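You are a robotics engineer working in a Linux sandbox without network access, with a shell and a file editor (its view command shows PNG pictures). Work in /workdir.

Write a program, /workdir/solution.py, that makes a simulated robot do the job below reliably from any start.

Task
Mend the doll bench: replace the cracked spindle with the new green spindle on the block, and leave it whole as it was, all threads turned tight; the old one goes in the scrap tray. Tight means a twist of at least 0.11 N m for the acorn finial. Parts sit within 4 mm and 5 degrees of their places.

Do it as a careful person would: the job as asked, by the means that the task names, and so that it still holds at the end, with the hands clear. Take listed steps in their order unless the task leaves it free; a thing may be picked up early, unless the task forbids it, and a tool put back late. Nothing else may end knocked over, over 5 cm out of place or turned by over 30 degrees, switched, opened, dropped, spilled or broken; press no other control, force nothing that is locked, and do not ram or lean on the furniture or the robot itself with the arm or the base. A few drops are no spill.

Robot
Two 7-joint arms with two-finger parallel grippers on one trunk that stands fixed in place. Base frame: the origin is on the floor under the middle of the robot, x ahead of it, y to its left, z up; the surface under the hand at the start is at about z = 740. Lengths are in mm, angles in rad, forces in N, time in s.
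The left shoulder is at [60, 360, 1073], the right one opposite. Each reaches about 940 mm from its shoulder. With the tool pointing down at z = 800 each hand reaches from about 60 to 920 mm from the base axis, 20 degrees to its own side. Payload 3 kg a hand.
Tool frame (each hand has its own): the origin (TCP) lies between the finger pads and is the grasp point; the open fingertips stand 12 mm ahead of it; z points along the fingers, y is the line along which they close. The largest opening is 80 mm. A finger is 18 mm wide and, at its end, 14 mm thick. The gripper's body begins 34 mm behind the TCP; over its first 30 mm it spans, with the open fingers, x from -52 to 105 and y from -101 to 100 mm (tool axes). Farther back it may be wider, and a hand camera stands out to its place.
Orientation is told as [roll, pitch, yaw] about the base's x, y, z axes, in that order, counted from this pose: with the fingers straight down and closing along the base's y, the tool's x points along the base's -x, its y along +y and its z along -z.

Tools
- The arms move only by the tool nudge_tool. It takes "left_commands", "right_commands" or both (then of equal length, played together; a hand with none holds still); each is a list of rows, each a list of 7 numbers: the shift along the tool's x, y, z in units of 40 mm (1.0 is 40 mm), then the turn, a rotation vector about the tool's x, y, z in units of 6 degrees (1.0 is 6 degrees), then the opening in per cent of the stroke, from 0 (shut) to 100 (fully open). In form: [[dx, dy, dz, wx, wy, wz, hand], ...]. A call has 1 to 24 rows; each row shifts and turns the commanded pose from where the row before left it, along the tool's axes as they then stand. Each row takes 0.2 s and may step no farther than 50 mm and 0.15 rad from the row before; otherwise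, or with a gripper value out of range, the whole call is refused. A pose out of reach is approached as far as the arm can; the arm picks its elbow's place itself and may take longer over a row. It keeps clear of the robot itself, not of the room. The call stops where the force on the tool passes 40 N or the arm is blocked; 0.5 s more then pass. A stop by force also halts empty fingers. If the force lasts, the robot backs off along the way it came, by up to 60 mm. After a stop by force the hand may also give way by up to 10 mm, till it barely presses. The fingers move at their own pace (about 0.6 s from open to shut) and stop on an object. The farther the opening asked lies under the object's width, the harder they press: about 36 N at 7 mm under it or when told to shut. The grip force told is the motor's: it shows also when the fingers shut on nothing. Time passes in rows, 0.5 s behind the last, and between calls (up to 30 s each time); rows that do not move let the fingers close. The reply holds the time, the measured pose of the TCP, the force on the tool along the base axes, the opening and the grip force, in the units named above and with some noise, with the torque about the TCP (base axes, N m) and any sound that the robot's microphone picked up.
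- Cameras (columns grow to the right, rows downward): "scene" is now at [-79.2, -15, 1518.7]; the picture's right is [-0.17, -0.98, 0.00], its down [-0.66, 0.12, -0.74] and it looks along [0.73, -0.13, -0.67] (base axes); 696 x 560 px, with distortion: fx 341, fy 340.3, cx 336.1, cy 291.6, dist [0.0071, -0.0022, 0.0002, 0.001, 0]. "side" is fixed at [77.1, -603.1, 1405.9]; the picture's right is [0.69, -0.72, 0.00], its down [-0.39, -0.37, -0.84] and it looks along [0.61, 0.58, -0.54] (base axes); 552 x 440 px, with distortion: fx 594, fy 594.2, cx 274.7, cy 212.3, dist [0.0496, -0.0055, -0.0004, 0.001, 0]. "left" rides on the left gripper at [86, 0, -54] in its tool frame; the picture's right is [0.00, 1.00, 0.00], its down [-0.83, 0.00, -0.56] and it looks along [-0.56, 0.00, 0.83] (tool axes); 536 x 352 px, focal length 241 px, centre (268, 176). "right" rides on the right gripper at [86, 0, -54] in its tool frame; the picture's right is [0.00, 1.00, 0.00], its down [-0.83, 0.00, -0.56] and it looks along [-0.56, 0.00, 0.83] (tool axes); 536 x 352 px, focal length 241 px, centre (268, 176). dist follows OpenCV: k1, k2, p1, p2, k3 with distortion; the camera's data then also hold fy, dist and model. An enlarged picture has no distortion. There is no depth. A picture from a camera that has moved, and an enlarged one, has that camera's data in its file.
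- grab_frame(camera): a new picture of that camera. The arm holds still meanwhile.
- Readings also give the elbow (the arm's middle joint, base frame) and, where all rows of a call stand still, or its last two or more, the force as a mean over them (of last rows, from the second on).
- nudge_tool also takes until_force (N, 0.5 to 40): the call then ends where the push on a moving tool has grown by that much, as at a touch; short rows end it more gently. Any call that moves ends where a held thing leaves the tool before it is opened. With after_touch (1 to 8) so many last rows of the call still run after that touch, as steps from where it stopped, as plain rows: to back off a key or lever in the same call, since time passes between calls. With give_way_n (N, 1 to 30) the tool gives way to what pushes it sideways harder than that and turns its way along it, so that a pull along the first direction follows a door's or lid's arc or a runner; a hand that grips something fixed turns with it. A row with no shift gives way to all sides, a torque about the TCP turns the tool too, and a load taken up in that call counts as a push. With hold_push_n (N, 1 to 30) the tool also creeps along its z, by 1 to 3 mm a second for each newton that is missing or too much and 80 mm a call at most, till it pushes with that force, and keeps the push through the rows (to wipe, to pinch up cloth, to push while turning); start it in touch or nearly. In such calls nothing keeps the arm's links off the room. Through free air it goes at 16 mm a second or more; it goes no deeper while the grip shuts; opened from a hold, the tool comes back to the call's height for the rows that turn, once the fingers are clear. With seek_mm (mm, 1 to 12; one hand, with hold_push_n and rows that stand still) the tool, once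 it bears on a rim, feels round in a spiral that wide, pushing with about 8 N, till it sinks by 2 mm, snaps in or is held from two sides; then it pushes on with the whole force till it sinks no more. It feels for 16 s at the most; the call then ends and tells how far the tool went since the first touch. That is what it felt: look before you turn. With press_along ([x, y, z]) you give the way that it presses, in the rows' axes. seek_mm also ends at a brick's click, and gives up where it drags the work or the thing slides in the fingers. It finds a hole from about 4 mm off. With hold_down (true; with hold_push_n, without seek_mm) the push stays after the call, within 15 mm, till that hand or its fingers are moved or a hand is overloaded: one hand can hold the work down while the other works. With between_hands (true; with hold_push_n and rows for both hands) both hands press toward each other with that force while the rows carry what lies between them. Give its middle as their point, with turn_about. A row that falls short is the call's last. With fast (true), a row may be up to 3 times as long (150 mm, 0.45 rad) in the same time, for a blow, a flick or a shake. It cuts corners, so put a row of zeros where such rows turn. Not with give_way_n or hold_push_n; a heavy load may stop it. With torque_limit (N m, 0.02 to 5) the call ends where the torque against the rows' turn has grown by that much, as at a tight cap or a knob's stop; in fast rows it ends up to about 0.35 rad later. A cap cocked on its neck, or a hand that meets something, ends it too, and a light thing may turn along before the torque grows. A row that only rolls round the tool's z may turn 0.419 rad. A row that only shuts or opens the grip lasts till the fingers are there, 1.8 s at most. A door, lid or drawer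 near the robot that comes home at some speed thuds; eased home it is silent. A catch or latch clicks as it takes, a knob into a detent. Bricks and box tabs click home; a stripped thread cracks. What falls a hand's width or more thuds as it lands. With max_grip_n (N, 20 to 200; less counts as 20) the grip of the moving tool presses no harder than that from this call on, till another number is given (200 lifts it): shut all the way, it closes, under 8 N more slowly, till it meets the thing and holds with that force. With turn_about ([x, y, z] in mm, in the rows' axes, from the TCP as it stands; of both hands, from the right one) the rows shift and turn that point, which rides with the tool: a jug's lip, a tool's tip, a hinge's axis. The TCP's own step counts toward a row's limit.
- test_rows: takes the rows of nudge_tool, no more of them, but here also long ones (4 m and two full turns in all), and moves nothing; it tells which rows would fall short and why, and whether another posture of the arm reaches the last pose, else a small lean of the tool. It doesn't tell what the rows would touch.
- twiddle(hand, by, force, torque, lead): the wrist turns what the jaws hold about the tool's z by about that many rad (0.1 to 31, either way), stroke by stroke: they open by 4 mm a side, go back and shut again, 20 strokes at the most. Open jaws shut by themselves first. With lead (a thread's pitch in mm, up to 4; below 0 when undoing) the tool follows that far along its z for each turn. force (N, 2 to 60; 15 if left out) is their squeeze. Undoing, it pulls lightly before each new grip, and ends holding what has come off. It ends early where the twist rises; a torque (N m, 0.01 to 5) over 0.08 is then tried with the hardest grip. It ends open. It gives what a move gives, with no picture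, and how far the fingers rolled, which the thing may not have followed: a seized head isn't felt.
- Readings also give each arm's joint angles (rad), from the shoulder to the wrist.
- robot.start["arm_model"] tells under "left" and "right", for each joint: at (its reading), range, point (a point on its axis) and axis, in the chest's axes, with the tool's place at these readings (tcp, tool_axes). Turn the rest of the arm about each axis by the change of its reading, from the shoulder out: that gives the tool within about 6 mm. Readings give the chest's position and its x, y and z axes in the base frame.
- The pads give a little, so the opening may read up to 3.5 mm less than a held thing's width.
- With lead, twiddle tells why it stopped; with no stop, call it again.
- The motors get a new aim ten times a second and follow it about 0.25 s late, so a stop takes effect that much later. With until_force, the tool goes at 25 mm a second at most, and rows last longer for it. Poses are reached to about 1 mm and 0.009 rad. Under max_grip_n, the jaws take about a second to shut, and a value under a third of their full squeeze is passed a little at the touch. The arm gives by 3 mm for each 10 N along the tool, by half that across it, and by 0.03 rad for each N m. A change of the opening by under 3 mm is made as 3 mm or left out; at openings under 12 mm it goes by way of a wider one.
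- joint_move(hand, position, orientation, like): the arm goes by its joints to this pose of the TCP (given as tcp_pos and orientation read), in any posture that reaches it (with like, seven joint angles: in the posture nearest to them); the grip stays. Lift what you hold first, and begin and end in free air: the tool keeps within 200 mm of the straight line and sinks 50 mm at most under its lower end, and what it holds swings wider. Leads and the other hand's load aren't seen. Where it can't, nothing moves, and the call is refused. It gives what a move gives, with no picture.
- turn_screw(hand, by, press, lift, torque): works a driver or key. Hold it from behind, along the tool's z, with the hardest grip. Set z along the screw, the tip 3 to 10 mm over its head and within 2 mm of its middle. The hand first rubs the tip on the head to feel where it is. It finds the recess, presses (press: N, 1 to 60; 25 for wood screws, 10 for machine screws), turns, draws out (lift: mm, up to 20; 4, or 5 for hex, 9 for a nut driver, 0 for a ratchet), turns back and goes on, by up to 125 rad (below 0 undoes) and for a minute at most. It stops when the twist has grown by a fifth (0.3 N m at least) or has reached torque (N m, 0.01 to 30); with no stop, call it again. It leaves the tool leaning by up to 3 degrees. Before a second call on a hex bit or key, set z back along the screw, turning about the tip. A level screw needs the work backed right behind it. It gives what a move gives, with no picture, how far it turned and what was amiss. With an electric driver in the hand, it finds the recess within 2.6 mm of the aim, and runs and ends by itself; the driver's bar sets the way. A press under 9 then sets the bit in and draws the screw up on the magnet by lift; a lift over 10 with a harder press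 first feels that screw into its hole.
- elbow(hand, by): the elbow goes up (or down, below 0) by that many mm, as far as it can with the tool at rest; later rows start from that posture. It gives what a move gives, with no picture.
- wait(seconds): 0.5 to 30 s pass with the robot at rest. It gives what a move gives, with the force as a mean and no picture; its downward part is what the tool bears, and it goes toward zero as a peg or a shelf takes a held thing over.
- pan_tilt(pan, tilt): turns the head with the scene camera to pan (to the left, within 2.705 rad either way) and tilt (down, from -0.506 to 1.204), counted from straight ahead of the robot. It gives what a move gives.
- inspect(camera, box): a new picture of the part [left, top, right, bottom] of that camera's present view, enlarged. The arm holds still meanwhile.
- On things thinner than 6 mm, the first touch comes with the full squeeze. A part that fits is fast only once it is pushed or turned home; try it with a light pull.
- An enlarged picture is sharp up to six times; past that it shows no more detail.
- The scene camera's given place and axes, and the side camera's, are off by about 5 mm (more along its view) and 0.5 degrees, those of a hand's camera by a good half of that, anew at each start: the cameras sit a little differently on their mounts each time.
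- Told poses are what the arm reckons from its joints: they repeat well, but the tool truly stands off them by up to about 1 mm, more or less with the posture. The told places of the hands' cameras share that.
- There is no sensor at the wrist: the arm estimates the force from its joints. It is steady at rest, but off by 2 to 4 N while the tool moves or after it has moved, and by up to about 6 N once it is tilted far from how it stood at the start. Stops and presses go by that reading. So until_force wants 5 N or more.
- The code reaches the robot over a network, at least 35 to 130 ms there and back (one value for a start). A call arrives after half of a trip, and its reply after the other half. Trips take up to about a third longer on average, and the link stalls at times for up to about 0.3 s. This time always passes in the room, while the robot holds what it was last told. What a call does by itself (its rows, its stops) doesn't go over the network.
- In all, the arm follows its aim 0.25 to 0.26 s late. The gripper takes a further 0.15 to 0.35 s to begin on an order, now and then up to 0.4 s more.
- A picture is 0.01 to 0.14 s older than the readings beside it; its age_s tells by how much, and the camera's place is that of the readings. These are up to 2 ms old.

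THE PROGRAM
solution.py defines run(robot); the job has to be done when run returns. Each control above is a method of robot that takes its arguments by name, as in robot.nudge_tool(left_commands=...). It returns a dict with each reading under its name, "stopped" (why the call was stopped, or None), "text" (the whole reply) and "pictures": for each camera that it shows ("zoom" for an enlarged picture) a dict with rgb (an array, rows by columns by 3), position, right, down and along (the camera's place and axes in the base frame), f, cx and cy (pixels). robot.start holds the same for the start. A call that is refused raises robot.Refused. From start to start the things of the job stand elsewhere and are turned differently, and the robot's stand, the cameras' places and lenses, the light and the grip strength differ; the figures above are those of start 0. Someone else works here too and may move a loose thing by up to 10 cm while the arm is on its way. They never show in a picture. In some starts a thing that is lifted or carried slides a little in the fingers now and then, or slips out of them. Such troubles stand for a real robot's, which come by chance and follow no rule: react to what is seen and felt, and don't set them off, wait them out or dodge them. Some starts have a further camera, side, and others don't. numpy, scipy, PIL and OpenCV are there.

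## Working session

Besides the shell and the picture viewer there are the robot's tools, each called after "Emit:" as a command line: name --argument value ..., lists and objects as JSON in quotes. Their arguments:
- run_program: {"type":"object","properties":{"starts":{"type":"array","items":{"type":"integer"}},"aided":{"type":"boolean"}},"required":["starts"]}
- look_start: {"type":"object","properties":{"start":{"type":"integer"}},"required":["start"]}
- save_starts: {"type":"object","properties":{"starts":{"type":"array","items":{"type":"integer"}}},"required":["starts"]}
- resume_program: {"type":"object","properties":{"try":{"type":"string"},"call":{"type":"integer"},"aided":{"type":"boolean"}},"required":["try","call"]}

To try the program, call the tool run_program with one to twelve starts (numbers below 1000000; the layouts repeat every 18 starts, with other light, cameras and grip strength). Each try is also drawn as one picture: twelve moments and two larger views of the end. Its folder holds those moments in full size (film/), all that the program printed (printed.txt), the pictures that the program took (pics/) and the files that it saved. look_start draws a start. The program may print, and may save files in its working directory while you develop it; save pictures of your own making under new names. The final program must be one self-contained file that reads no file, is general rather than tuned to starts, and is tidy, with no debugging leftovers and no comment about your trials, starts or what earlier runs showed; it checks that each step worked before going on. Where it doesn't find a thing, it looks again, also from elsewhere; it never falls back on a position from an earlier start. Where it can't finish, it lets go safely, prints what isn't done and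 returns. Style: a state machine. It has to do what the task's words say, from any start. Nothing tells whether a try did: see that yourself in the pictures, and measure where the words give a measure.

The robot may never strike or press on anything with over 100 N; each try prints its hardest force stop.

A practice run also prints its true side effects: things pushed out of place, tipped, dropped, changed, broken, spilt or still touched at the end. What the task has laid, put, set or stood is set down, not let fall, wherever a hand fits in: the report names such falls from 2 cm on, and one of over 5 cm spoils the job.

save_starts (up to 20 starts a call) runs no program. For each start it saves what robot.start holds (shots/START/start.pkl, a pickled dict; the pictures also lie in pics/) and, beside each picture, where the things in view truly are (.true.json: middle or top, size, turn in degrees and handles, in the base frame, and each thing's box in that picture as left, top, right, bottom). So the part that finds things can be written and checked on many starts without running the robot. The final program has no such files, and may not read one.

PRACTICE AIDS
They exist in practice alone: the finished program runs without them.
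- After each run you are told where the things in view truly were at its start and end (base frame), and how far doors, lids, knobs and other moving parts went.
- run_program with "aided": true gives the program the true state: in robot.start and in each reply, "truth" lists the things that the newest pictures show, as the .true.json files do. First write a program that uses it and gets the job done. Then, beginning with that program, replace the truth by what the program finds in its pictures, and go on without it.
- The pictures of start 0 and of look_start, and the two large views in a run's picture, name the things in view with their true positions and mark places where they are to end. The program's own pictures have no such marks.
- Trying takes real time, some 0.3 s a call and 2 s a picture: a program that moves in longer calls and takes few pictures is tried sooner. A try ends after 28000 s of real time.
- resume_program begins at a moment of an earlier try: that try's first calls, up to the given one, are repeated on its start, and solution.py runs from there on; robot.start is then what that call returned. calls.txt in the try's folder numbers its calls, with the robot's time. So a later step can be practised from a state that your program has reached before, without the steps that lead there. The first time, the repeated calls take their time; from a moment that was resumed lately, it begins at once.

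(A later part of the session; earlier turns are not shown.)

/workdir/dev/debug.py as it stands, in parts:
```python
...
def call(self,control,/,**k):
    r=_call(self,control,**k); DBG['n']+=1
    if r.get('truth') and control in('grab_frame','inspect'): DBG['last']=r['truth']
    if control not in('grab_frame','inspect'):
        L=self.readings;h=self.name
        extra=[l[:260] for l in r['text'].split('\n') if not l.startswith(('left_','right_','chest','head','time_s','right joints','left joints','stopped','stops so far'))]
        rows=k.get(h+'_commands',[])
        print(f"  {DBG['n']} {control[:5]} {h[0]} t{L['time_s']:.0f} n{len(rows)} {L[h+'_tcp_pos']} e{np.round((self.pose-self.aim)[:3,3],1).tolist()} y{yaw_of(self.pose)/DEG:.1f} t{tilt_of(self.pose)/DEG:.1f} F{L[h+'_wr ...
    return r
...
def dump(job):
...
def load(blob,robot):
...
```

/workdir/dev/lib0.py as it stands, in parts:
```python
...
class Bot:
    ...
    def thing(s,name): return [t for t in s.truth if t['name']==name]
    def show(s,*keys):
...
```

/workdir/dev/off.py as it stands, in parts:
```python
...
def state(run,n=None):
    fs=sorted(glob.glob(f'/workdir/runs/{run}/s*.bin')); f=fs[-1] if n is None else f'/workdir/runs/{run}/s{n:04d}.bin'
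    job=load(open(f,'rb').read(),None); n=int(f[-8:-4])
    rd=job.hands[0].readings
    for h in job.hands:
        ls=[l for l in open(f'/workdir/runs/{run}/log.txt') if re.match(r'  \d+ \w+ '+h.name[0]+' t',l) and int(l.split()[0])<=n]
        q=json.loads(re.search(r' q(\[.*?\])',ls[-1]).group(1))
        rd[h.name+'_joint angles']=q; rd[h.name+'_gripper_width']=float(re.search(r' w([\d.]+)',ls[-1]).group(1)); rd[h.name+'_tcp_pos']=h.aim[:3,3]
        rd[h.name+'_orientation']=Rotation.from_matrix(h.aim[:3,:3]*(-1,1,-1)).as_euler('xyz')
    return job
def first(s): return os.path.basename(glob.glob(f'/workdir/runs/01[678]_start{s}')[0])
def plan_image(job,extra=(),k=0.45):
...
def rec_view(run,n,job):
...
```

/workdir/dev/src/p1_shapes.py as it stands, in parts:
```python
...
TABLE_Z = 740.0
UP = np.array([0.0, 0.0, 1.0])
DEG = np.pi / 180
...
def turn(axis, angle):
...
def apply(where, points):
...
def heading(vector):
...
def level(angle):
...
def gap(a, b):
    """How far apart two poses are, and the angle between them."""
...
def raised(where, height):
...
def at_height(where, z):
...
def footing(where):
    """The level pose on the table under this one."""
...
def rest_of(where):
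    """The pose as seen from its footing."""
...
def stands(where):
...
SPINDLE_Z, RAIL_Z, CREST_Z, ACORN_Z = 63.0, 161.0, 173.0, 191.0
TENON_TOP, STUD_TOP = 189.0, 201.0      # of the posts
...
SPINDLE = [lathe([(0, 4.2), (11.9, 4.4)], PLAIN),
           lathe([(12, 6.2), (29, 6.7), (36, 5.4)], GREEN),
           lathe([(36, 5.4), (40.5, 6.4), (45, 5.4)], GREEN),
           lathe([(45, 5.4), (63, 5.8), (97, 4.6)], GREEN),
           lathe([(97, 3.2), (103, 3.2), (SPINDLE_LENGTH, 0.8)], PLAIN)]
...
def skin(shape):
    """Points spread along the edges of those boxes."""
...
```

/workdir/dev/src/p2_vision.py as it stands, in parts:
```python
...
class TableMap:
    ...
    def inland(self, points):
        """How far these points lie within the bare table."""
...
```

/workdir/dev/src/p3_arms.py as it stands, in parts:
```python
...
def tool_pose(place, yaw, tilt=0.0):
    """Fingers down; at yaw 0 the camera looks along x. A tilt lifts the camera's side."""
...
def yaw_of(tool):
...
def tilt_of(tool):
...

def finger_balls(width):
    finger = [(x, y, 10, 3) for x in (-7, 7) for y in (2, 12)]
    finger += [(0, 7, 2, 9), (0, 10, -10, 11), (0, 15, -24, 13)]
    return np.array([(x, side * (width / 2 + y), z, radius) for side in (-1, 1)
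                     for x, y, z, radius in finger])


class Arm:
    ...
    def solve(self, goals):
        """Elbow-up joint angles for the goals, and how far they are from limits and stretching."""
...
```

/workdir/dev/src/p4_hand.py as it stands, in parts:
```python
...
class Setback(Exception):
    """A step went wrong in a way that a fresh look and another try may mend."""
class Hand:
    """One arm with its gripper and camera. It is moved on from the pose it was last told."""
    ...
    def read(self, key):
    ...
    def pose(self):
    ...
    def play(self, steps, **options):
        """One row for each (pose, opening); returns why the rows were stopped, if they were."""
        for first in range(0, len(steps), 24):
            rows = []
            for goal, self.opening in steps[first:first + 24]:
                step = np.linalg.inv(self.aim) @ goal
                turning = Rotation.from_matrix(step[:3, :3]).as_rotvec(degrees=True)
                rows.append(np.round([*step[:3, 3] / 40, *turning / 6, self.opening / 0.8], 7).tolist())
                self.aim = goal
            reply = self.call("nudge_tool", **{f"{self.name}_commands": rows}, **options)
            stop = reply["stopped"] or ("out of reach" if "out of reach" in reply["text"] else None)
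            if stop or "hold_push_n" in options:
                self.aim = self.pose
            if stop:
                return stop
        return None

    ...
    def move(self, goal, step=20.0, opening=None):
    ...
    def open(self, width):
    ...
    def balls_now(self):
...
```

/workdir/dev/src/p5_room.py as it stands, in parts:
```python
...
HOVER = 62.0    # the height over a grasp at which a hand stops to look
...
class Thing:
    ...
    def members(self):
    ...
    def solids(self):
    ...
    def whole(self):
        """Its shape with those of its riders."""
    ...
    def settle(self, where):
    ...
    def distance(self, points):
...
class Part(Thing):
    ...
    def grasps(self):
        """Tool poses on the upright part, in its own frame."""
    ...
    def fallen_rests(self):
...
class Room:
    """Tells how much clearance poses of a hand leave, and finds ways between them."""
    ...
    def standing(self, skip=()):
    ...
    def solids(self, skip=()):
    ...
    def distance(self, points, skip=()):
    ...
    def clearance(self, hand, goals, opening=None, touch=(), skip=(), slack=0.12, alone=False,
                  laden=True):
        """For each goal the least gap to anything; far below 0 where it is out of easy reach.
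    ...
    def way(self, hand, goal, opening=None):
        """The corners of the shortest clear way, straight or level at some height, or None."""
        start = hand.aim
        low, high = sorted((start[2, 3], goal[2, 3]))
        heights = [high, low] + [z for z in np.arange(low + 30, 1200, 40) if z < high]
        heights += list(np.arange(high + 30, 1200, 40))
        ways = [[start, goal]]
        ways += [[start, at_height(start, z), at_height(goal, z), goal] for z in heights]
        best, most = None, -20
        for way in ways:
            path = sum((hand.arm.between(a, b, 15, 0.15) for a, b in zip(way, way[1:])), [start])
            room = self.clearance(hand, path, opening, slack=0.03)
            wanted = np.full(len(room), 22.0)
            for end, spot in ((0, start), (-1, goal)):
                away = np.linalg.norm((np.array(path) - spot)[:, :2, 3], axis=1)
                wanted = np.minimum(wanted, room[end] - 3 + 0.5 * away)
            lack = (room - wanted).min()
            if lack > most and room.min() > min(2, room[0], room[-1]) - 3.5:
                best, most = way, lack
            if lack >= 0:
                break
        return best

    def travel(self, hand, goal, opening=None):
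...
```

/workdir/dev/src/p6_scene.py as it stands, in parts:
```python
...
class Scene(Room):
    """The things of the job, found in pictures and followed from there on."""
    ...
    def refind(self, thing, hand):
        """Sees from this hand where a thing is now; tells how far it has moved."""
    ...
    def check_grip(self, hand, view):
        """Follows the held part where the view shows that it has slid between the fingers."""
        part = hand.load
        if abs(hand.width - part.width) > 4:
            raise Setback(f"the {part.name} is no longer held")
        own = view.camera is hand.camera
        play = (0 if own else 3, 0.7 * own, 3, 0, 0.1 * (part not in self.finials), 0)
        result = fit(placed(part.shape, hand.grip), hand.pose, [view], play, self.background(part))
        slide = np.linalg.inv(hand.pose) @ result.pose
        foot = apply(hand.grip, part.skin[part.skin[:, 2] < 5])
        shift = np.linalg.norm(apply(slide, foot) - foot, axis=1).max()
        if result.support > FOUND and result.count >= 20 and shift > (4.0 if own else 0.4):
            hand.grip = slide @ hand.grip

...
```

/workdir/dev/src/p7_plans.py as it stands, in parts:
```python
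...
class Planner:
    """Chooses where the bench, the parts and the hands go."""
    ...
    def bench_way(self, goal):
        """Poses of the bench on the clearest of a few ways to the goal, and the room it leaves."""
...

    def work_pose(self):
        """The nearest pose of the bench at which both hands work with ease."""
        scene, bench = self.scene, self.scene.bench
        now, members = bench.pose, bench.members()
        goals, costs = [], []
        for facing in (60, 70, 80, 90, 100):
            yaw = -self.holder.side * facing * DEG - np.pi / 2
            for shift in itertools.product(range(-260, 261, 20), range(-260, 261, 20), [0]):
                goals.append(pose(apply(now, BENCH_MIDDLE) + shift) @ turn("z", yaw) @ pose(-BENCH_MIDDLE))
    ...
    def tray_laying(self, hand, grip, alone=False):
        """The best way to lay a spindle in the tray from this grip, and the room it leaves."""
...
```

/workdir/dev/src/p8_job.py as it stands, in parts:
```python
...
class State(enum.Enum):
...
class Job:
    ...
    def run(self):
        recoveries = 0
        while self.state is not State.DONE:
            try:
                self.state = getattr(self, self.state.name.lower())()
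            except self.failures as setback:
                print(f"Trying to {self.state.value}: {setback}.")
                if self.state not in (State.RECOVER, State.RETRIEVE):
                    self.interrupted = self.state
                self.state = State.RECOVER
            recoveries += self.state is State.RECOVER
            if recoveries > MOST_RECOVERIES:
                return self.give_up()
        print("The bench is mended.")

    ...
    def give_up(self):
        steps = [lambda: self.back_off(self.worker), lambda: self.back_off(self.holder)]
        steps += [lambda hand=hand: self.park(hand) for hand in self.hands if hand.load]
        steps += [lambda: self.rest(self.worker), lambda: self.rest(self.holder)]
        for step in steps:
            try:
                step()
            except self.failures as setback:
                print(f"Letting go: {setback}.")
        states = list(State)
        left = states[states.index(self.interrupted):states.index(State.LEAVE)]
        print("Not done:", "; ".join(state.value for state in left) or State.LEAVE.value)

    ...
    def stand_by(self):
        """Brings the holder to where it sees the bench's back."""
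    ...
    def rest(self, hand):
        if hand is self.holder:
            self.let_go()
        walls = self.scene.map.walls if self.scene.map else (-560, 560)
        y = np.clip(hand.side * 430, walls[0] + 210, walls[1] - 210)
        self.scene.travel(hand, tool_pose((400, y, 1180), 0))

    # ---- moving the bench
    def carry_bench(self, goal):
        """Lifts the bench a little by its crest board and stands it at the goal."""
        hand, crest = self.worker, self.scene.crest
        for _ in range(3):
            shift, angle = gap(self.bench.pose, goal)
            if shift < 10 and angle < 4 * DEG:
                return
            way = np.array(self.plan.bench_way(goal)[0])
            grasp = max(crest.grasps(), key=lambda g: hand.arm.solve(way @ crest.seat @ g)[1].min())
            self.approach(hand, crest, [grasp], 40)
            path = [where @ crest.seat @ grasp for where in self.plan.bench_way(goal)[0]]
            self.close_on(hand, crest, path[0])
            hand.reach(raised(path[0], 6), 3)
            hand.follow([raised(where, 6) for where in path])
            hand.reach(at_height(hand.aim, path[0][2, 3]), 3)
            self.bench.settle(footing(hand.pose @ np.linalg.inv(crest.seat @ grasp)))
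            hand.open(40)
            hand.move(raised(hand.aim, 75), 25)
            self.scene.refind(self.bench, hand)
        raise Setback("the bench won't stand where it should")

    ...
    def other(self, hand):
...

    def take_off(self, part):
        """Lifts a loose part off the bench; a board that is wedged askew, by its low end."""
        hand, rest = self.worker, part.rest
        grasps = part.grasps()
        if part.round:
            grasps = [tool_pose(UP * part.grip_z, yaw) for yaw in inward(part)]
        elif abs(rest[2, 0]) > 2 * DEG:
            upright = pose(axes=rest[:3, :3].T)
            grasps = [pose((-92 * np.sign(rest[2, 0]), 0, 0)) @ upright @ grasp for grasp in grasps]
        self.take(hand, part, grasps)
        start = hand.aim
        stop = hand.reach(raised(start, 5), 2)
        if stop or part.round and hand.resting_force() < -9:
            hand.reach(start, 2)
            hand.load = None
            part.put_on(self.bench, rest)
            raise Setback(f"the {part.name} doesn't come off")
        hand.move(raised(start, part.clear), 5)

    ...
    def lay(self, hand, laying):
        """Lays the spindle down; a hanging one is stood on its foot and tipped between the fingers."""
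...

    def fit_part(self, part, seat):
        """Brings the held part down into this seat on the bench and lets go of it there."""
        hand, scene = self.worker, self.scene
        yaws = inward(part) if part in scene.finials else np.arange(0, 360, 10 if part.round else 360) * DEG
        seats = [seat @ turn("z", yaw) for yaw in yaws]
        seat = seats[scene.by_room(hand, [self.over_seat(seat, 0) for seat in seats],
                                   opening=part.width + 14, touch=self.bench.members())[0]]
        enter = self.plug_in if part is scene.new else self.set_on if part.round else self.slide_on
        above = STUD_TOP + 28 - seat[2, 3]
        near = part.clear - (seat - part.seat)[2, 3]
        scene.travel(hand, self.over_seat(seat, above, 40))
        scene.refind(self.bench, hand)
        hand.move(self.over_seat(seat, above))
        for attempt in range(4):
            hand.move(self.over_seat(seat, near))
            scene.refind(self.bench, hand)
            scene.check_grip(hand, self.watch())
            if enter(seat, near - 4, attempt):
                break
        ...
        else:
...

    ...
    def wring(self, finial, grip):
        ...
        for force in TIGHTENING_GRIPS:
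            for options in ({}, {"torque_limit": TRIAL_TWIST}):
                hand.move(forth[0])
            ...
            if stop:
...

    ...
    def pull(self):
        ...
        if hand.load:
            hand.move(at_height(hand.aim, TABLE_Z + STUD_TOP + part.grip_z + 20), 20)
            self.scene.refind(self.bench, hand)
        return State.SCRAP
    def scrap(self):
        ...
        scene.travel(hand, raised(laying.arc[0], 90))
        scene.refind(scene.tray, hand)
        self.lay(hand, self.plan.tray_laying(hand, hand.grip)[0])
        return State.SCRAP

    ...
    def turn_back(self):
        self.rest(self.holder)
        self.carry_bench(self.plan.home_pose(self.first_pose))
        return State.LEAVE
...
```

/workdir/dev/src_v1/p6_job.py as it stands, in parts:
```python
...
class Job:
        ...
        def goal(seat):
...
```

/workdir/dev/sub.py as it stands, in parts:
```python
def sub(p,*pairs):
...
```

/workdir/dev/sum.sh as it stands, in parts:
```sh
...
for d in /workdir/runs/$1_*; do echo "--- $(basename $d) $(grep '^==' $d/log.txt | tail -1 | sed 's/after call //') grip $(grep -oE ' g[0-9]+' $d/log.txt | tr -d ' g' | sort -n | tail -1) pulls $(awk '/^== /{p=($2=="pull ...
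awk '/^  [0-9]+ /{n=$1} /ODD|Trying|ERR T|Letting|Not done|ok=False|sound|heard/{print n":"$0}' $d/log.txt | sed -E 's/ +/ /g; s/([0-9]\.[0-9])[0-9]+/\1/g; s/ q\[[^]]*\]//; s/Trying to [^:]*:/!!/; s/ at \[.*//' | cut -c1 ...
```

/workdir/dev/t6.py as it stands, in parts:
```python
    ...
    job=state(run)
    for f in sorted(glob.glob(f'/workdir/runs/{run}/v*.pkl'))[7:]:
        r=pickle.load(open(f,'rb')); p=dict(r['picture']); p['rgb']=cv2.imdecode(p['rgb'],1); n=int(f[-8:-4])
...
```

```bash
cd /workdir; cat dev/parktest.py; cat dev/sub.py; ls runs | tr '\n' ' '; sed -n '/^class TableMap/,$p' dev/src/p2_vision.py
```

```text
exec(open('/workdir/dev/off.py').read())
import time
rng=np.random.default_rng(0)
ims=[]
for run in sys.argv[1:]:
    n=int([l.split()[4] for l in open(f'/workdir/runs/{run}/log.txt') if l.startswith('== take_apart')][1])
    job=state(run,n); sc=job.scene; h=job.worker; t=time.time()
    sc.finials[0].put_on(sc.bench,sc.finials[0].seat)
    parts=[*sc.finials,sc.crest,sc.rail]
    for p in parts:
        gs=[tool_pose(UP*p.grip_z,y) for y in inward(p)] if p.round else p.grasps()
        g=gs[sc.by_room(h,p.pose@gs,opening=40,skip=[p])[0]]
        h.aim=raised(p.pose@g,p.clear); h.load=p; h.grip=np.linalg.inv(tool_pose(UP*p.grip_z,0) if p.round else g); p.put_on(None)
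        try: p.pose=job.plan.parking_pose(h)
        except Setback as e: print(run,e); h.load=None; cv2.imwrite('/workdir/pics/show.png',plan_image(job))
        h.load=None
    ims.append(plan_image(job,k=0.27)); t=time.time()-t
    # the holder at its watch pose
    o=job.holder; w=job.plan.watch_pose(); o.readings[o.name+'_joint angles']=o.arm.solve(w[None])[0][0]; o.readings[o.name+'_tcp_pos']=w[:3,3]; o.readings[o.name+'_orientation']=Rotation.from_matrix(w[:3,:3]*(-1,1,-1)).as_euler('xyz')
    out=[]
    for p in [sc.new]+parts[::-1]:
        c=sc.stand if p is sc.new else p
        P=c.pose; res=[0,0,0]
        for k in range(16):
            c.settle(pose(level(rng.uniform(0,6.3))*rng.uniform(40,100))@P)
            pts=apply(c.pose,c.skin)
            if sc.distance(np.vstack([pts,pts+40*UP]),c.members()).min()<8 or sc.map.inland(pts).min()<10: continue
            if sc.access(h,p.pose@p.grasps(),opening=p.width+17,skip=[p],alone=True).max()>2: res[0]+=1
            elif sc.access(h,p.pose@p.awkward_grasps(p.pose),opening=p.width+17,skip=[p],alone=True).max()>-2: res[1]+=1
            else: res[2]+=1
        c.settle(P); out.append(res); p.put_on(sc.bench,p.seat)
    print(run,round(t,1),out)
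cv2.imwrite('/workdir/pics/a.png',grid(ims,4))
def sub(p,*pairs):
    import glob
    p=glob.glob('/workdir/dev/src/'+p+'*.py')[0]; s=open(p).read()
    for a,b in zip(pairs[::2],pairs[1::2]):
        assert s.count(a)==1,(s.count(a),a)
        s=s.replace(a,b)
    open(p,'w').write(s)
def between(p,start,end,new):
    import glob
    p=glob.glob('/workdir/dev/src/'+p+'*.py')[0]; s=open(p).read()
    a=s.index(start); b=s.index(end,a+1) if end else len(s)
    open(p,'w').write(s[:a]+new+s[b:])
002_start9 003_start9 004_start9 005_start9 006_start8 007_start8 008_start9 009_start9 010_start10 010_start4 010_start9 011_start9 012_start9 013_start9 014_start9 015_start9 016_start0 016_start9 017_start1 017_start2 017_start3 017_start4 017_start5 017_start6 017_start7 017_start8 018_start10 018_start11 018_start12 018_start13 018_start14 018_start15 018_start16 018_start17 019_start0 019_start8 020_start0 020_start13 021_start13 022_start13 023_start13 024_start13 025_start13 026_start13 027_start1008 027_start1009 027_start1010 027_start1011 028_start1011 029_start1011 030_start1011 031_start1011 032_start1011 033_start1011 034_start1011 035_start1011 036_start1011 037_start1011 038_start1011 039_start1012 039_start1013 039_start1014 039_start1015 040_start1012 041_start1016 041_start1017 041_start1018 041_start1019 041_start1020 042_start1017 043_start1016 044_start1016 045_start1021 045_start1022 045_start1023 045_start1024 046_start1016 047_start1016 048_start1016 049_start1016 050_start1016 051_start1025 051_start1026 051_start1027 051_start1028 class TableMap:
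    """Where the table is bare, and how far any point is from unknown things on it or from walls."""

    CELL = 10.0
    CORNER = np.array([250.0, -850.0, TABLE_Z])
    SHAPE = (100, 170, 40)
    STEEPEST, TALLEST = 2.7, 280.0      # of what is taken to rise behind the bare table

    def __init__(self, views, known):
        cells = np.stack([*np.indices(self.SHAPE[:2]), np.zeros(self.SHAPE[:2])], -1)
        cells = cells * self.CELL + self.CORNER
        seen, bare, covered = np.zeros((3,) + self.SHAPE[:2])
        for view in views:
            pixels = view.project(cells)
            taken = view.taken_by(known)
            open_to_view = view.lookup(~taken & ~view.masked, pixels, False)
            seen += open_to_view
            bare += open_to_view & view.lookup(view.wood, pixels, False)
            covered += view.lookup(taken, pixels, False)
        top = np.where(seen > 0, bare > 0.4 * seen, covered > 0)
        blobs, count = ndimage.label(~top)
        top |= (np.bincount(blobs.ravel(), minlength=count + 1) < 10)[blobs]
        blobs, _ = ndimage.label(ndimage.binary_opening(top, np.ones((3, 3))))
        self.top = blobs == 1 + np.bincount(blobs.ravel(), minlength=2)[1:].argmax()
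        self.spots = cells[self.top][:, :2]
        self.walls = self.spots[:, 1].min() - 5, self.spots[:, 1].max() + 5
        self.shore = ndimage.distance_transform_edt(self.top) * self.CELL

        rows = np.arange(self.SHAPE[0])[:, None]
        front = np.median(self.top.argmax(0)[self.top.any(0)])
        last_bare = np.maximum.accumulate(np.where(self.top, rows, front + 3), axis=0)
        self.heights = np.clip((rows - last_bare) * self.CELL * self.STEEPEST, 0, self.TALLEST)
        empty = np.arange(self.SHAPE[2]) * self.CELL >= self.heights[..., None]
        self.distances = (ndimage.distance_transform_edt(empty) - 0.5) * self.CELL

    def index(self, points):
        return np.moveaxis((np.asarray(points) - self.CORNER) / self.CELL, -1, 0)

    def inland(self, points):
        """How far these points lie within the bare table."""
        return ndimage.map_coordinates(self.shore, self.index(points)[:2], order=1)

    def distance(self, points):
        things = ndimage.map_coordinates(self.distances, self.index(points), order=1, mode="nearest")
        return np.minimum.reduce([things, points[..., 1] - self.walls[0], self.walls[1] - points[..., 1]])
```

```bash
cd /workdir; cat > /tmp/e.py <<'E'
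exec(open('/workdir/dev/sub.py').read())
sub('p8','''        scene.refind(scene.tray, hand)
        self.lay(hand, self.plan.tray_laying(hand, hand.grip)[0])
''','''        if scene.refind(scene.tray, hand) > 6:
            laying = self.plan.tray_laying(hand, hand.grip)[0]
        self.lay(hand, laying)
''')
sub('p5','''        ways += [[start, at_height(start, z), at_height(goal, z), goal] for z in heights]
''','''        for ends in ((start, goal), [tool_pose(end[:3, 3], yaw_of(end)) for end in (start, goal)]):
            ways += [[start, at_height(ends[0], z), at_height(ends[1], z), goal] for z in heights]
''','''"""The corners of the shortest clear way, straight or level at some height, or None."""''','''"""The corners of the shortest clear way: straight, level, or level with an upright hand."""''')
E
python3 /tmp/e.py
cat > dev/fake.py <<'E'
"""fake.py seed0 count mode[none|move|slip] [layout] [v]: planner-only runs"""
exec(open('/workdir/dev/off.py').read())
import time,copy,traceback,collections
def layout_blob(k):
    f=f'/tmp/layout{k}.pkl'
    run=first(k); n=int([l.split()[4] for l in open(f'/workdir/runs/{run}/log.txt') if l.startswith('== turn_bench')][0])
    job=state(run,n); sc=job.scene
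    if os.path.exists(f): sc.map=pickle.load(open(f,'rb'))
    else:
        j2=state(run,n); vs=[rec_view(run,int(v[-8:-4]),j2)[0] for v in sorted(glob.glob(f'/workdir/runs/{run}/v*.pkl')) if int(v[-8:-4])<=n]
        sc.map=TableMap(vs[:-1],sc.solids()); pickle.dump(sc.map,open(f,'wb'))
    ref=Scene(job.hands,None)
    for t,r in zip(sc.things,ref.things):
        for a in ('grip_z','width','clear','round'):
            if hasattr(r,a): setattr(t,a,getattr(r,a))
    job.plan=Planner(sc,job.worker,job.holder); job.state=State.TURN_BENCH
    for h in job.hands: h.hardest=36.
    return job
W={}
def say(*a):
    line=' '.join(map(str,a)); W['log'].append(line)
    if W['v']: builtins.print(line)
print=say
def setpose(h,P,w,f=0):
    rd=h.readings; rd[h.name+'_tcp_pos']=P[:3,3].copy(); rd[h.name+'_orientation']=Rotation.from_matrix(P[:3,:3]*(-1,1,-1)).as_euler('xyz')
    rd[h.name+'_joint angles']=h.arm.solve(P[None])[0][0]; rd[h.name+'_gripper_width']=w; rd[h.name+'_wrist_force']=[0,0,f]; rd[h.name+'_finger_force']=36
def free(c,margin=4):
    sc=W['job'].scene; pts=apply(c.pose,skin(c.whole()))
    return sc.distance(pts,c.members()).min()>margin and sc.map.inland(pts).min()>10 and (c is sc.bench or sc.distance(pts+45*UP,c.members()).min()>margin)
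def play(self,steps,**o):
    job=W['job']; sc=job.scene; rng=W['rng']; W['rows']+=len(steps); W['calls']+=1
    P=np.array([s[0] for s in steps]); sl=self.arm.solve(P)[1]
    for a,b in zip([self.aim]+list(P),P):
        g=gap(a,b); rv=Rotation.from_matrix((np.linalg.inv(a)@b)[:3,:3]).as_rotvec()
        if g[0]>50 or g[1]>(0.419 if np.hypot(*rv[:2])<1e-4 and g[0]<1e-3 else 0.15): say('BAD step',g,where())
    if sl.min()<-0.0: say('BAD reach',self.name,round(sl.min(),2),P[sl.argmin()][:3,3].round(),where())
    if where().split('<')[0] not in ('travel',):
        near=[t for t in sc.standing() if t.distance(P[:,:3,3]).min()<22]
        near+=[m for t in near for m in (t.base or t).members()]
        c=sc.clearance(self,P,min(steps[-1][1] or self.width,80),touch=near,slack=-2,laden=False,skip=[t for t in near if t.shape is SPINDLE and t.distance(P[:,:3,3]).min()<5])
        if c.min()<-5: say('BAD room',self.name,round(c.min()),P[c.argmin()][:3,3].round(),where())
    if self.load and W['mode']=='slip' and W['left'] and steps[-1][1]==0 and where().split('<')[0] in('travel','take_off','pick_up','build') and rng.random()<0.05:
        k=rng.integers(len(P)); part=self.load; keep=part.pose
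        for _ in range(200):
            rests=part.fallen_rests(); rest=rests[-1] if part.shape is SPINDLE else rests[rng.integers(len(rests))]
            yaw=rng.uniform(0,6.3) if part.round else heading((P[k]@self.grip)[:3,0])+rng.normal()*.2
            part.pose=pose((*(P[k][:2,3]+rng.normal(size=2)*(25+_/2)),TABLE_Z))@turn('z',yaw)@rest
            if free(part,2): break
        W['fallen'][id(part)]=part.pose; say('SLIP',part.name,job.state.name,part.pose[:3,3].round(),'stands' if stands(part.pose) else 'lies'); part.pose=keep
        W['left']-=1; self.aim=P[k]; setpose(self,P[k],0); return 'slipped'
    self.aim,self.opening=steps[-1]; w=self.opening
    if 'hold_push_n' in o and self.load is sc.new: self.aim=at_height(self.aim,TABLE_Z+SPINDLE_Z+75)
    if w<1:
        ps=[t for t in sc.things if isinstance(t,Part) and id(t) not in W['fallen']]
        t=self.load if self.load in ps else min(ps,key=lambda t:t.distance(self.aim[:3,3]))
        w=t.width if t is self.load or t.distance(self.aim[:3,3])<15 else 0
    setpose(self,self.aim,w,o.get('hold_push_n',0))
    return 'torque' if 'torque_limit' in o else None
def where():
    fs=[f.name for f in traceback.extract_stack() if f.name not in('where','play','follow','go','move','reach','<module>','run','one','<lambda>','sink','push')]
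    return '<'.join(fs[::-1][:3])
Hand.play=play
Hand.call=lambda self,c,**k:None
Hand.lift_elbow=lambda self:None
class V:
    def __init__(s,h): s.camera=h and h.camera
Scene.look=lambda self,hand=None,at=None:V(hand)
def track(self,thing,views,*a,**k):
    rng=W['rng']; s=2 if thing is self.tray else .5
    c=thing.base if thing.base is self.stand else thing
    job=W['job']
    if W['mode']=='move' and W['left'] and c.base is None and not(c is self.bench and job.held_at) and where().split('<')[2] in('approach','scrap','hold','fit_part') and rng.random()<(.04 if c is self.bench else .12):
        P=c.pose
        for _ in range(50):
            c.settle(pose(level(rng.uniform(0,6.3))*rng.uniform(30,100))@P)
            if free(c) and all((c.distance(h.balls_now()[0])-h.balls_now()[1]).min()>0 for h in self.hands): W['left']-=1; say('MOVE',c.name,job.state.name,where(),P[:2,3].round(),c.pose[:2,3].round()); break
        else: c.settle(P)
    if thing.base is None and not(thing is self.bench and job.held_at):
        foot,rest=footing(thing.pose),rest_of(thing.pose)
        thing.settle(foot@pose((*rng.normal(size=2)*s,0))@turn('z',rng.normal()*s*.3*DEG)@rest)
    return True
Scene.track=track
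def check_grip(self,hand,view):
    if abs(hand.width-hand.load.width)>4: raise Setback('no longer held')
Scene.check_grip=check_grip
def on_bench(self,part,view): return part.rest if part.base is self.bench else None
Scene.on_bench=on_bench
def misfit(part,seen,wanted): return 0 if seen is not None else np.inf
def watch(self): self.stand_by(); return V(self.holder)
Job.watch=watch
def search_fallen(self,part,views,radius):
    if id(part) in W['fallen']: part.settle(W['fallen'].pop(id(part)))
    return True
Scene.search_fallen=search_fallen
_hf=Job.has_fallen_home
def has_fallen_home(self,part,views): self.watch(); return False
Job.has_fallen_home=has_fallen_home
_TM=TableMap
def one(k,seed,mode,v=False):
    global TableMap
    TableMap=_TM; job=layout_blob(k); m=job.scene.map; TableMap=lambda *a:m
    W.update(job=job,rng=np.random.default_rng(seed),log=[],v=v,mode=mode,left=1,fallen={},rows=0,calls=0)
    for h in job.hands: setpose(h,h.aim,h.width)
    job.scene.track(job.scene.tray,[]) if mode=='none' else None
    t=time.process_time()
    try: job.run()
    except Exception: say('CRASH',' | '.join(l.strip() for l in traceback.format_exc().split('\n') if l.strip(' ~^'))[-400:])
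    g=gap(job.bench.pose,job.first_pose)
    return W['log'],time.process_time()-t,g
if __name__=='__main__':
    s0,n,mode=int(sys.argv[1]),int(sys.argv[2]),sys.argv[3]
    for seed in range(s0,s0+n):
        log,t,g=one(seed%18,seed,mode,'v' in sys.argv)
        ok=log[-1].startswith('The bench'); c=collections.Counter(re.sub(r'Trying to [^:]*:','!!',l) for l in log[:len(log)-ok])
        builtins.print(seed,'L%d'%(seed%18),'OK' if ok else 'FAIL',f"{t:.0f}s rows{W['rows']} home{g[0]:.0f}/{g[1]/DEG:.0f}",' ; '.join(f'{k}x{n}' if n>1 else k for k,n in c.items())[:900],flush=True)
    if 'v' in sys.argv: cv2.imwrite('/workdir/pics/show.png',plan_image(W['job'],k=.7))
E
export OMP_NUM_THREADS=1 OPENBLAS_NUM_THREADS=1; (python3 dev/fake.py 0 9 none > /tmp/f1.txt 2>&1 &  python3 dev/fake.py 9 9 none > /tmp/f2.txt 2>&1; wait); cut -c1-420 /tmp/f1.txt /tmp/f2.txt
```

```text
Traceback (most recent call last):
  File "/workdir/dev/fake.py", line 113, in <module>
    log,t,g=one(seed%18,seed,mode,'v' in sys.argv)
            ~~~^^^^^^^^^^^^^^^^^^^^^^^^^^^^^^^^^^^
  File "/workdir/dev/fake.py", line 101, in one
    TableMap=_TM; job=layout_blob(k); m=job.scene.map; TableMap=lambda *a:m
                      ~~~~~~~~~~~^^^
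  File "/workdir/dev/fake.py", line 7, in layout_blob
    job=state(run,n); sc=job.scene
  File "<string>", line 9, in state
  File "<string>", line 16, in load
  File "<string>", line 9, in build
  File "<string>", line 8, in build
KeyError: 'Bench'
Traceback (most recent call last):
  File "/workdir/dev/fake.py", line 113, in <module>
    log,t,g=one(seed%18,seed,mode,'v' in sys.argv)
            ~~~^^^^^^^^^^^^^^^^^^^^^^^^^^^^^^^^^^^
  File "/workdir/dev/fake.py", line 101, in one
    TableMap=_TM; job=layout_blob(k); m=job.scene.map; TableMap=lambda *a:m
                      ~~~~~~~~~~~^^^
  File "/workdir/dev/fake.py", line 7, in layout_blob
    job=state(run,n); sc=job.scene
  File "<string>", line 9, in state
  File "<string>", line 16, in load
  File "<string>", line 9, in build
  File "<string>", line 8, in build
KeyError: 'Bench'
```

```bash
cd /workdir; python3 - <<'E'
s=open('dev/fake.py').read()
s=s.replace("run=first(k);","run=[os.path.basename(r) for r in sorted(glob.glob('/workdir/runs/0[2345][1579]_start10*')) if r[-13:-10] in('027','039','041','045','051') and int(r[-4:])%18==k][-1];")
open('dev/fake.py','w').write(s)
E
cat > dev/f.sh <<'E'
#!/bin/bash
# f.sh seed0 count mode
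export OMP_NUM_THREADS=1 OPENBLAS_NUM_THREADS=1; cd /workdir; h=$(($2/2))
python3 dev/fake.py $1 $h $3 > /tmp/f1.txt 2>&1 &  python3 dev/fake.py $(($1+h)) $h $3 > /tmp/f2.txt 2>&1; wait; cat /tmp/f1.txt /tmp/f2.txt > /tmp/f_$3.txt
E
chmod +x dev/f.sh; dev/f.sh 0 18 none; cut -c1-420 /tmp/f_none.txt
```

```text
0 L0 OK 11s rows2495 home0/0 
1 L1 OK 12s rows2571 home1/0 
2 L2 OK 12s rows2565 home0/0 
3 L3 OK 11s rows2450 home1/0 
4 L4 OK 12s rows2636 home1/0 
5 L5 OK 11s rows2559 home1/0 
6 L6 OK 11s rows2530 home1/0 
7 L7 OK 11s rows2470 home1/0 
8 L8 OK 11s rows2480 home1/0 
9 L9 OK 12s rows2577 home1/0 
10 L10 OK 11s rows2462 home0/0 
11 L11 OK 12s rows2628 home1/0 
12 L12 OK 10s rows2521 home0/0 
13 L13 OK 36s rows2789 home1/0 !! the right hand has no room at [719.  77. 933.]. ; !! the right hand has no room at [720.  77. 933.].x2 ; !! the right hand has no room at [721.  77. 933.].x2 ; !! the right hand has no room at [720.  76. 933.]. ; !! the right hand has no room at [721.  76. 933.]. ; !! the right hand has no room at [721.  75. 933.]. ; !! the right hand has no room at [720.  75. 933.]. ; !! the right h
14 L14 OK 11s rows2529 home1/0 
15 L15 OK 16s rows2494 home0/0 
16 L16 OK 12s rows2456 home1/0 
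17 L17 OK 14s rows2575 home1/0 
```

```bash
cd /workdir; python3 dev/fake.py 13 1 none v | head -3 | cut -c1-200; grep -A3 '== turn_b' runs/045_start1021/log.txt | cut -c1-150
```

```text
Trying to turn the bench to suit both hands: the right hand has no room at [719.  77. 933.].
Trying to turn the bench to suit both hands: the right hand has no room at [720.  77. 933.].
Trying to turn the bench to suit both hands: the right hand has no room at [720.  77. 933.].
== turn_bench after call 15 t=24.3 cpu=5
  16 nudge r t30 n13 [719.5,76.9,996.2] e[0.5,-0.1,1.2] y-262.4 t0.0 F[-0.8,-0.5,-0.3] Tz0.01 w40.0 g0.1 q[0.53,1.01,0.14,0.69,-0.12,1.44,-1.09]  
  17 nudge r t31 n2 [719.4,76.8,995.5] e[0.4,-0.2,0.5] y-262.5 t0.0 F[-0.1,-0.6,-1.1] Tz0.04 w40.0 g0.0 q[0.53,1.01,0.14,0.7,-0.12,1.44,-1.09]  
  18 view right
--
== turn_back after call 411 t=837.9 cpu=19
  412 nudge l t843 n19 [399.1,431.3,1178.7] e[-0.9,1.3,-1.3] y-0.1 t-0.2 F[0.7,-0.5,-0.3] Tz0.0 w79.9 g0.0 q[0.16,-0.71,-0.28,2.42,-0.18,1.41,-0.02]  
  413 nudge l t844 n2 [400.5,430.1,1179.9] e[0.5,0.1,-0.1] y-0.1 t-0.2 F[-0.1,-0.7,0.1] Tz-0.05 w79.9 g0.1 q[0.16,-0.71,-0.28,2.42,-0.18,1.42,-0.02]  
  414 nudge r t850 n24 [635.4,-39.6,995.6] e[0.0,-0.3,-0.5] y6.0 t0.3 F[0.8,-0.1,-1.0] Tz-0.04 w40.2 g0.1 q[0.52,0.4,-0.02,1.71,0.01,1.03,0.4]  
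```

View /workdir/pics/show.png

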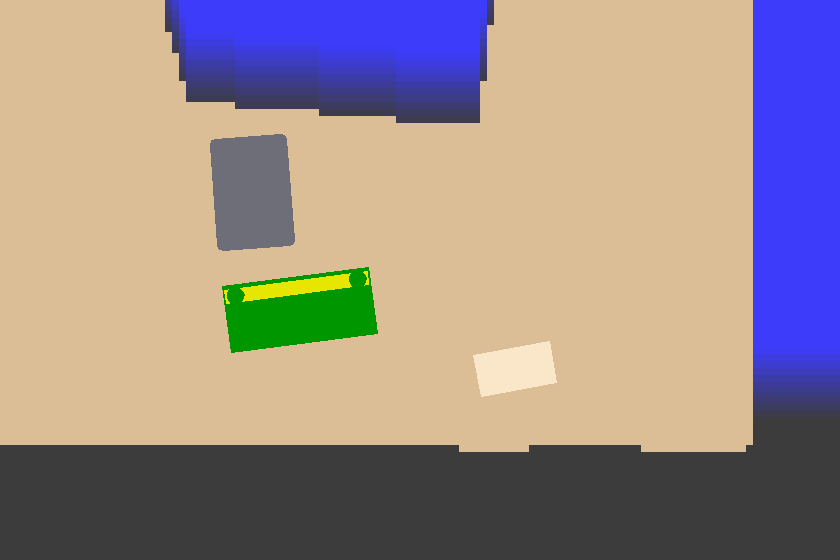

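```bash
cd /workdir; cat > /tmp/e.py <<'E'
exec(open('/workdir/dev/sub.py').read())
sub('p8','''        hand, crest = self.worker, self.scene.crest
        for _ in range(3):''','''        crest = self.scene.crest
        for _ in range(3):''','''            way = np.array(self.plan.bench_way(goal)[0])
            grasp = max(crest.grasps(), key=lambda g: hand.arm.solve(way @ crest.seat @ g)[1].min())
''','''            hand, grasp = self.plan.bench_carrier(goal)
            self.rest(self.other(hand))
''','''        self.rest(self.holder)
        self.carry_bench(self.plan.home_pose''','''        self.carry_bench(self.plan.home_pose''','''        self.rest(self.worker)
        return State.DONE''','''        self.rest(self.holder)
        self.rest(self.worker)
        return State.DONE''','''        self.scene.travel(hand, tool_pose((400, y, 1180), 0))
''','''        goal = tool_pose((400, y, 1180), 0)
        if gap(hand.aim, goal)[0] > 25:
            self.scene.travel(hand, goal)
''')
sub('p7','''    def work_pose(self):''','''    def bench_carrier(self, goal):
        """A hand, and its grasp on the crest board, that can bring the bench to the goal."""
        crest = self.scene.crest
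        way = raised(np.array(self.bench_way(goal)[0]) @ crest.seat, HOVER)
        return max(itertools.product((self.worker, self.holder), crest.grasps()),
                   key=lambda choice: min(choice[0].arm.solve(way @ choice[1])[1].min(), 0.25))

    def work_pose(self):''')
E
python3 /tmp/e.py; dev/f.sh 108 72 move; grep -c OK /tmp/f_move.txt; grep -E 'FAIL|!!|BAD' /tmp/f_move.txt | cut -c1-330
```

```text
68
108 L0 OK 16s rows2666 home0/0 MOVE crest board BUILD track<refind<approach [ 621. -580.] [ 593. -649.] ; !! the right hand has no room at [ 593. -649.  760.].
114 L6 OK 15s rows2708 home0/0 MOVE rail BUILD track<refind<approach [ 680. -581.] [ 629. -556.] ; !! the right hand has no room at [ 628. -555.  754.].
121 L13 FAIL 19s rows2560 home81/108 MOVE bench BUILD track<refind<fit_part [639. -41.] [715.  -2.] ; !! the right hand has no room at [800. -17. 953.].x4 ; !! the right hand has no room at [800. -16. 953.].x2 ; !! the right hand has no room at [801. -17. 953.].x2 ; !! the right hand has no room at [799. -16. 953.]. ; !! the rig
133 L7 OK 13s rows2462 home1/0 BAD step (np.float64(18.783187413607006), 0.1500289417040476) travel<scrap
136 L10 OK 14s rows2466 home0/0 BAD step (np.float64(37.93895371261449), 0.15010524251462215) travel<scrap
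140 L14 FAIL 14s rows2415 home47/77 MOVE bench BUILD track<refind<fit_part [ 674. -211.] [ 753. -154.] ; !! the right hand has no room at [ 842. -157.  953.]. ; !! the right hand has no room at [ 842. -156.  953.].x3 ; !! the right hand has no room at [ 842. -155.  953.].x2 ; !! the right hand has no room at [ 841. -156.  953.].
142 L16 FAIL 28s rows326 home46/0 MOVE bench TURN_BENCH track<refind<approach [ 831. -254.] [ 870. -278.] ; !! the right hand has no room at [ 871. -279.  933.].x2 ; !! the right hand has no room at [ 871. -278.  933.]. ; !! the right hand has no room at [ 870. -278.  933.].x2 ; !! the right hand has no room at [ 870. -276.  933
144 L0 OK 16s rows2667 home0/0 MOVE crest board BUILD track<refind<approach [ 620. -580.] [ 561. -647.] ; !! the right hand has no room at [ 560. -646.  760.].
152 L8 OK 13s rows2534 home0/0 MOVE tray SCRAP track<refind<scrap [707. 144.] [714.  60.] ; !! the right hand has no clear way to [723.  75. 858.].
154 L10 OK 14s rows2463 home0/0 BAD step (np.float64(37.93941423705784), 0.1504417307644481) travel<scrap ; MOVE bench BUILD track<refind<fit_part [ 571. -188.] [ 592. -224.]
160 L16 OK 15s rows2652 home0/0 MOVE bench TAKE_APART track<refind<hold [ 680. -196.] [ 618. -188.] ; BAD room left -14 [ 648. -127.  830.] hold<take_apartx2 ; BAD room left -9 [ 648. -127.  836.] lift_holder<hold<pull ; BAD room left -8 [ 618. -161.  830.] hold<pullx2 ; BAD room left -14 [ 650. -128.  830.] hold<tightenx2 ; BAD
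169 L7 OK 13s rows2456 home1/0 BAD step (np.float64(18.716605288262848), 0.1500039483351638) travel<scrap
172 L10 OK 14s rows2476 home0/0 BAD step (np.float64(37.85397942870639), 0.15045403634715784) travel<scrap ; MOVE bench BUILD track<refind<fit_part [ 573. -185.] [ 572. -272.]
175 L13 FAIL 41s rows1574 home140/108 MOVE tray SCRAP track<refind<scrap [854. 133.] [864.  76.] ; !! the left hand has no clear way to [888.  74. 802.]. ; !! the left hand has no clear way to [626. 144. 818.].x6 ; !! the left hand has no clear way to [627. 143. 818.]. ; !! the left hand has no clear way to [627. 144. 818.].x3 ;
179 L17 OK 16s rows2745 home1/0 MOVE finial BUILD track<refind<approach [ 420. -520.] [ 368. -444.] ; !! the right hand has no room at [ 368. -444.  756.].
```

```bash
cd /workdir; cat > /tmp/e.py <<'E'
exec(open('/workdir/dev/sub.py').read())
sub('p8','''            hand.move(at_height(hand.aim, TABLE_Z + STUD_TOP + part.grip_z + 20), 20)
''','''            hand.move(at_height(plumb(hand.aim), TABLE_Z + STUD_TOP + part.grip_z + 20), 20)
''')
sub('p5','''((start, goal), [tool_pose(end[:3, 3], yaw_of(end)) for end in (start, goal)]):''','''((start, goal), (plumb(start), plumb(goal))):''')
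sub('p3','''def finger_balls(''','''def plumb(tool):
    return tool_pose(tool[:3, 3], yaw_of(tool))


def finger_balls(''')
E
python3 /tmp/e.py; cat > /tmp/t.py <<'E'
__name__='x'
exec(open('/workdir/dev/fake.py').read())
MOST_RECOVERIES=int(sys.argv[3]) if len(sys.argv)>3 else 2
Job.give_up=lambda s:None
_w=Room.way
def way(self,hand,goal,opening=None):
    r=_w(self,hand,goal,opening)
    if r is None and 'travel' in where():
        builtins.print('noway',where(),hand.aim[:3,3].round(),round(yaw_of(hand.aim)/DEG),round(tilt_of(hand.aim)/DEG),'->',goal[:3,3].round(),round(yaw_of(goal)/DEG),round(tilt_of(goal)/DEG))
        for e in (hand.aim,goal):
            ps=np.array([raised(e,z) for z in range(0,300,30)]); builtins.print('  ',self.clearance(hand,ps,opening,slack=.03).round(),hand.arm.solve(ps)[0][0].round(2))
    return r
Room.way=way
s=int(sys.argv[1]); one(s%18,s,sys.argv[2],True); cv2.imwrite('/workdir/pics/show.png',plan_image(W['job'],k=.6))
E
cp /tmp/t.py dev/fv.py; python3 dev/fv.py 175 move | cut -c1-220
```

```text
MOVE tray SCRAP track<refind<scrap [854. 133.] [864.  76.]
noway way<travel<lay [814. 135. 847.] 23 0 -> [888.  74. 802.] -177 0
   [  61.   91.  121.  136.  145.  158. -198. -300. -300. -300.] [0.29 1.08 0.   0.94 0.   1.12 0.7 ]
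   [-300. -300. -300. -300. -300. -300. -300. -300. -300. -300.] [ 0.33  1.18  0.    0.88  0.    1.07 -2.76]
Trying to lay the cracked spindle in the tray: the left hand has no clear way to [888.  74. 802.].
noway way<travel<approach [626. 144. 815.] -60 0 -> [626. 144. 818.] -240 26
   [ 49.  74.  87. 102. 110. 124. 142. 163. 183. 201.] [ 0.36  0.56  0.    2.    0.    0.58 -0.68]
   [  53.   74.   88.  110.  128.  140.  156.  168. -198. -202.] [0.4  0.53 0.   2.11 1.12 0.3  1.44]
Trying to lay the cracked spindle in the tray: the left hand has no clear way to [626. 144. 818.].
noway way<travel<approach [ 520.  250. 1200.] 0 0 -> [627. 143. 818.] -240 26
   [331. 331. 331. 331. 331. 331. 331. 331. 331. 331.] [ 0.23 -0.28  0.    2.04  0.    1.38  0.23]
   [  53.   72.   87.  109.  127.  139.  155.  167. -198. -202.] [0.4  0.53 0.   2.11 1.11 0.3  1.45]
Trying to lay the cracked spindle in the tray: the left hand has no clear way to [627. 143. 818.].
```

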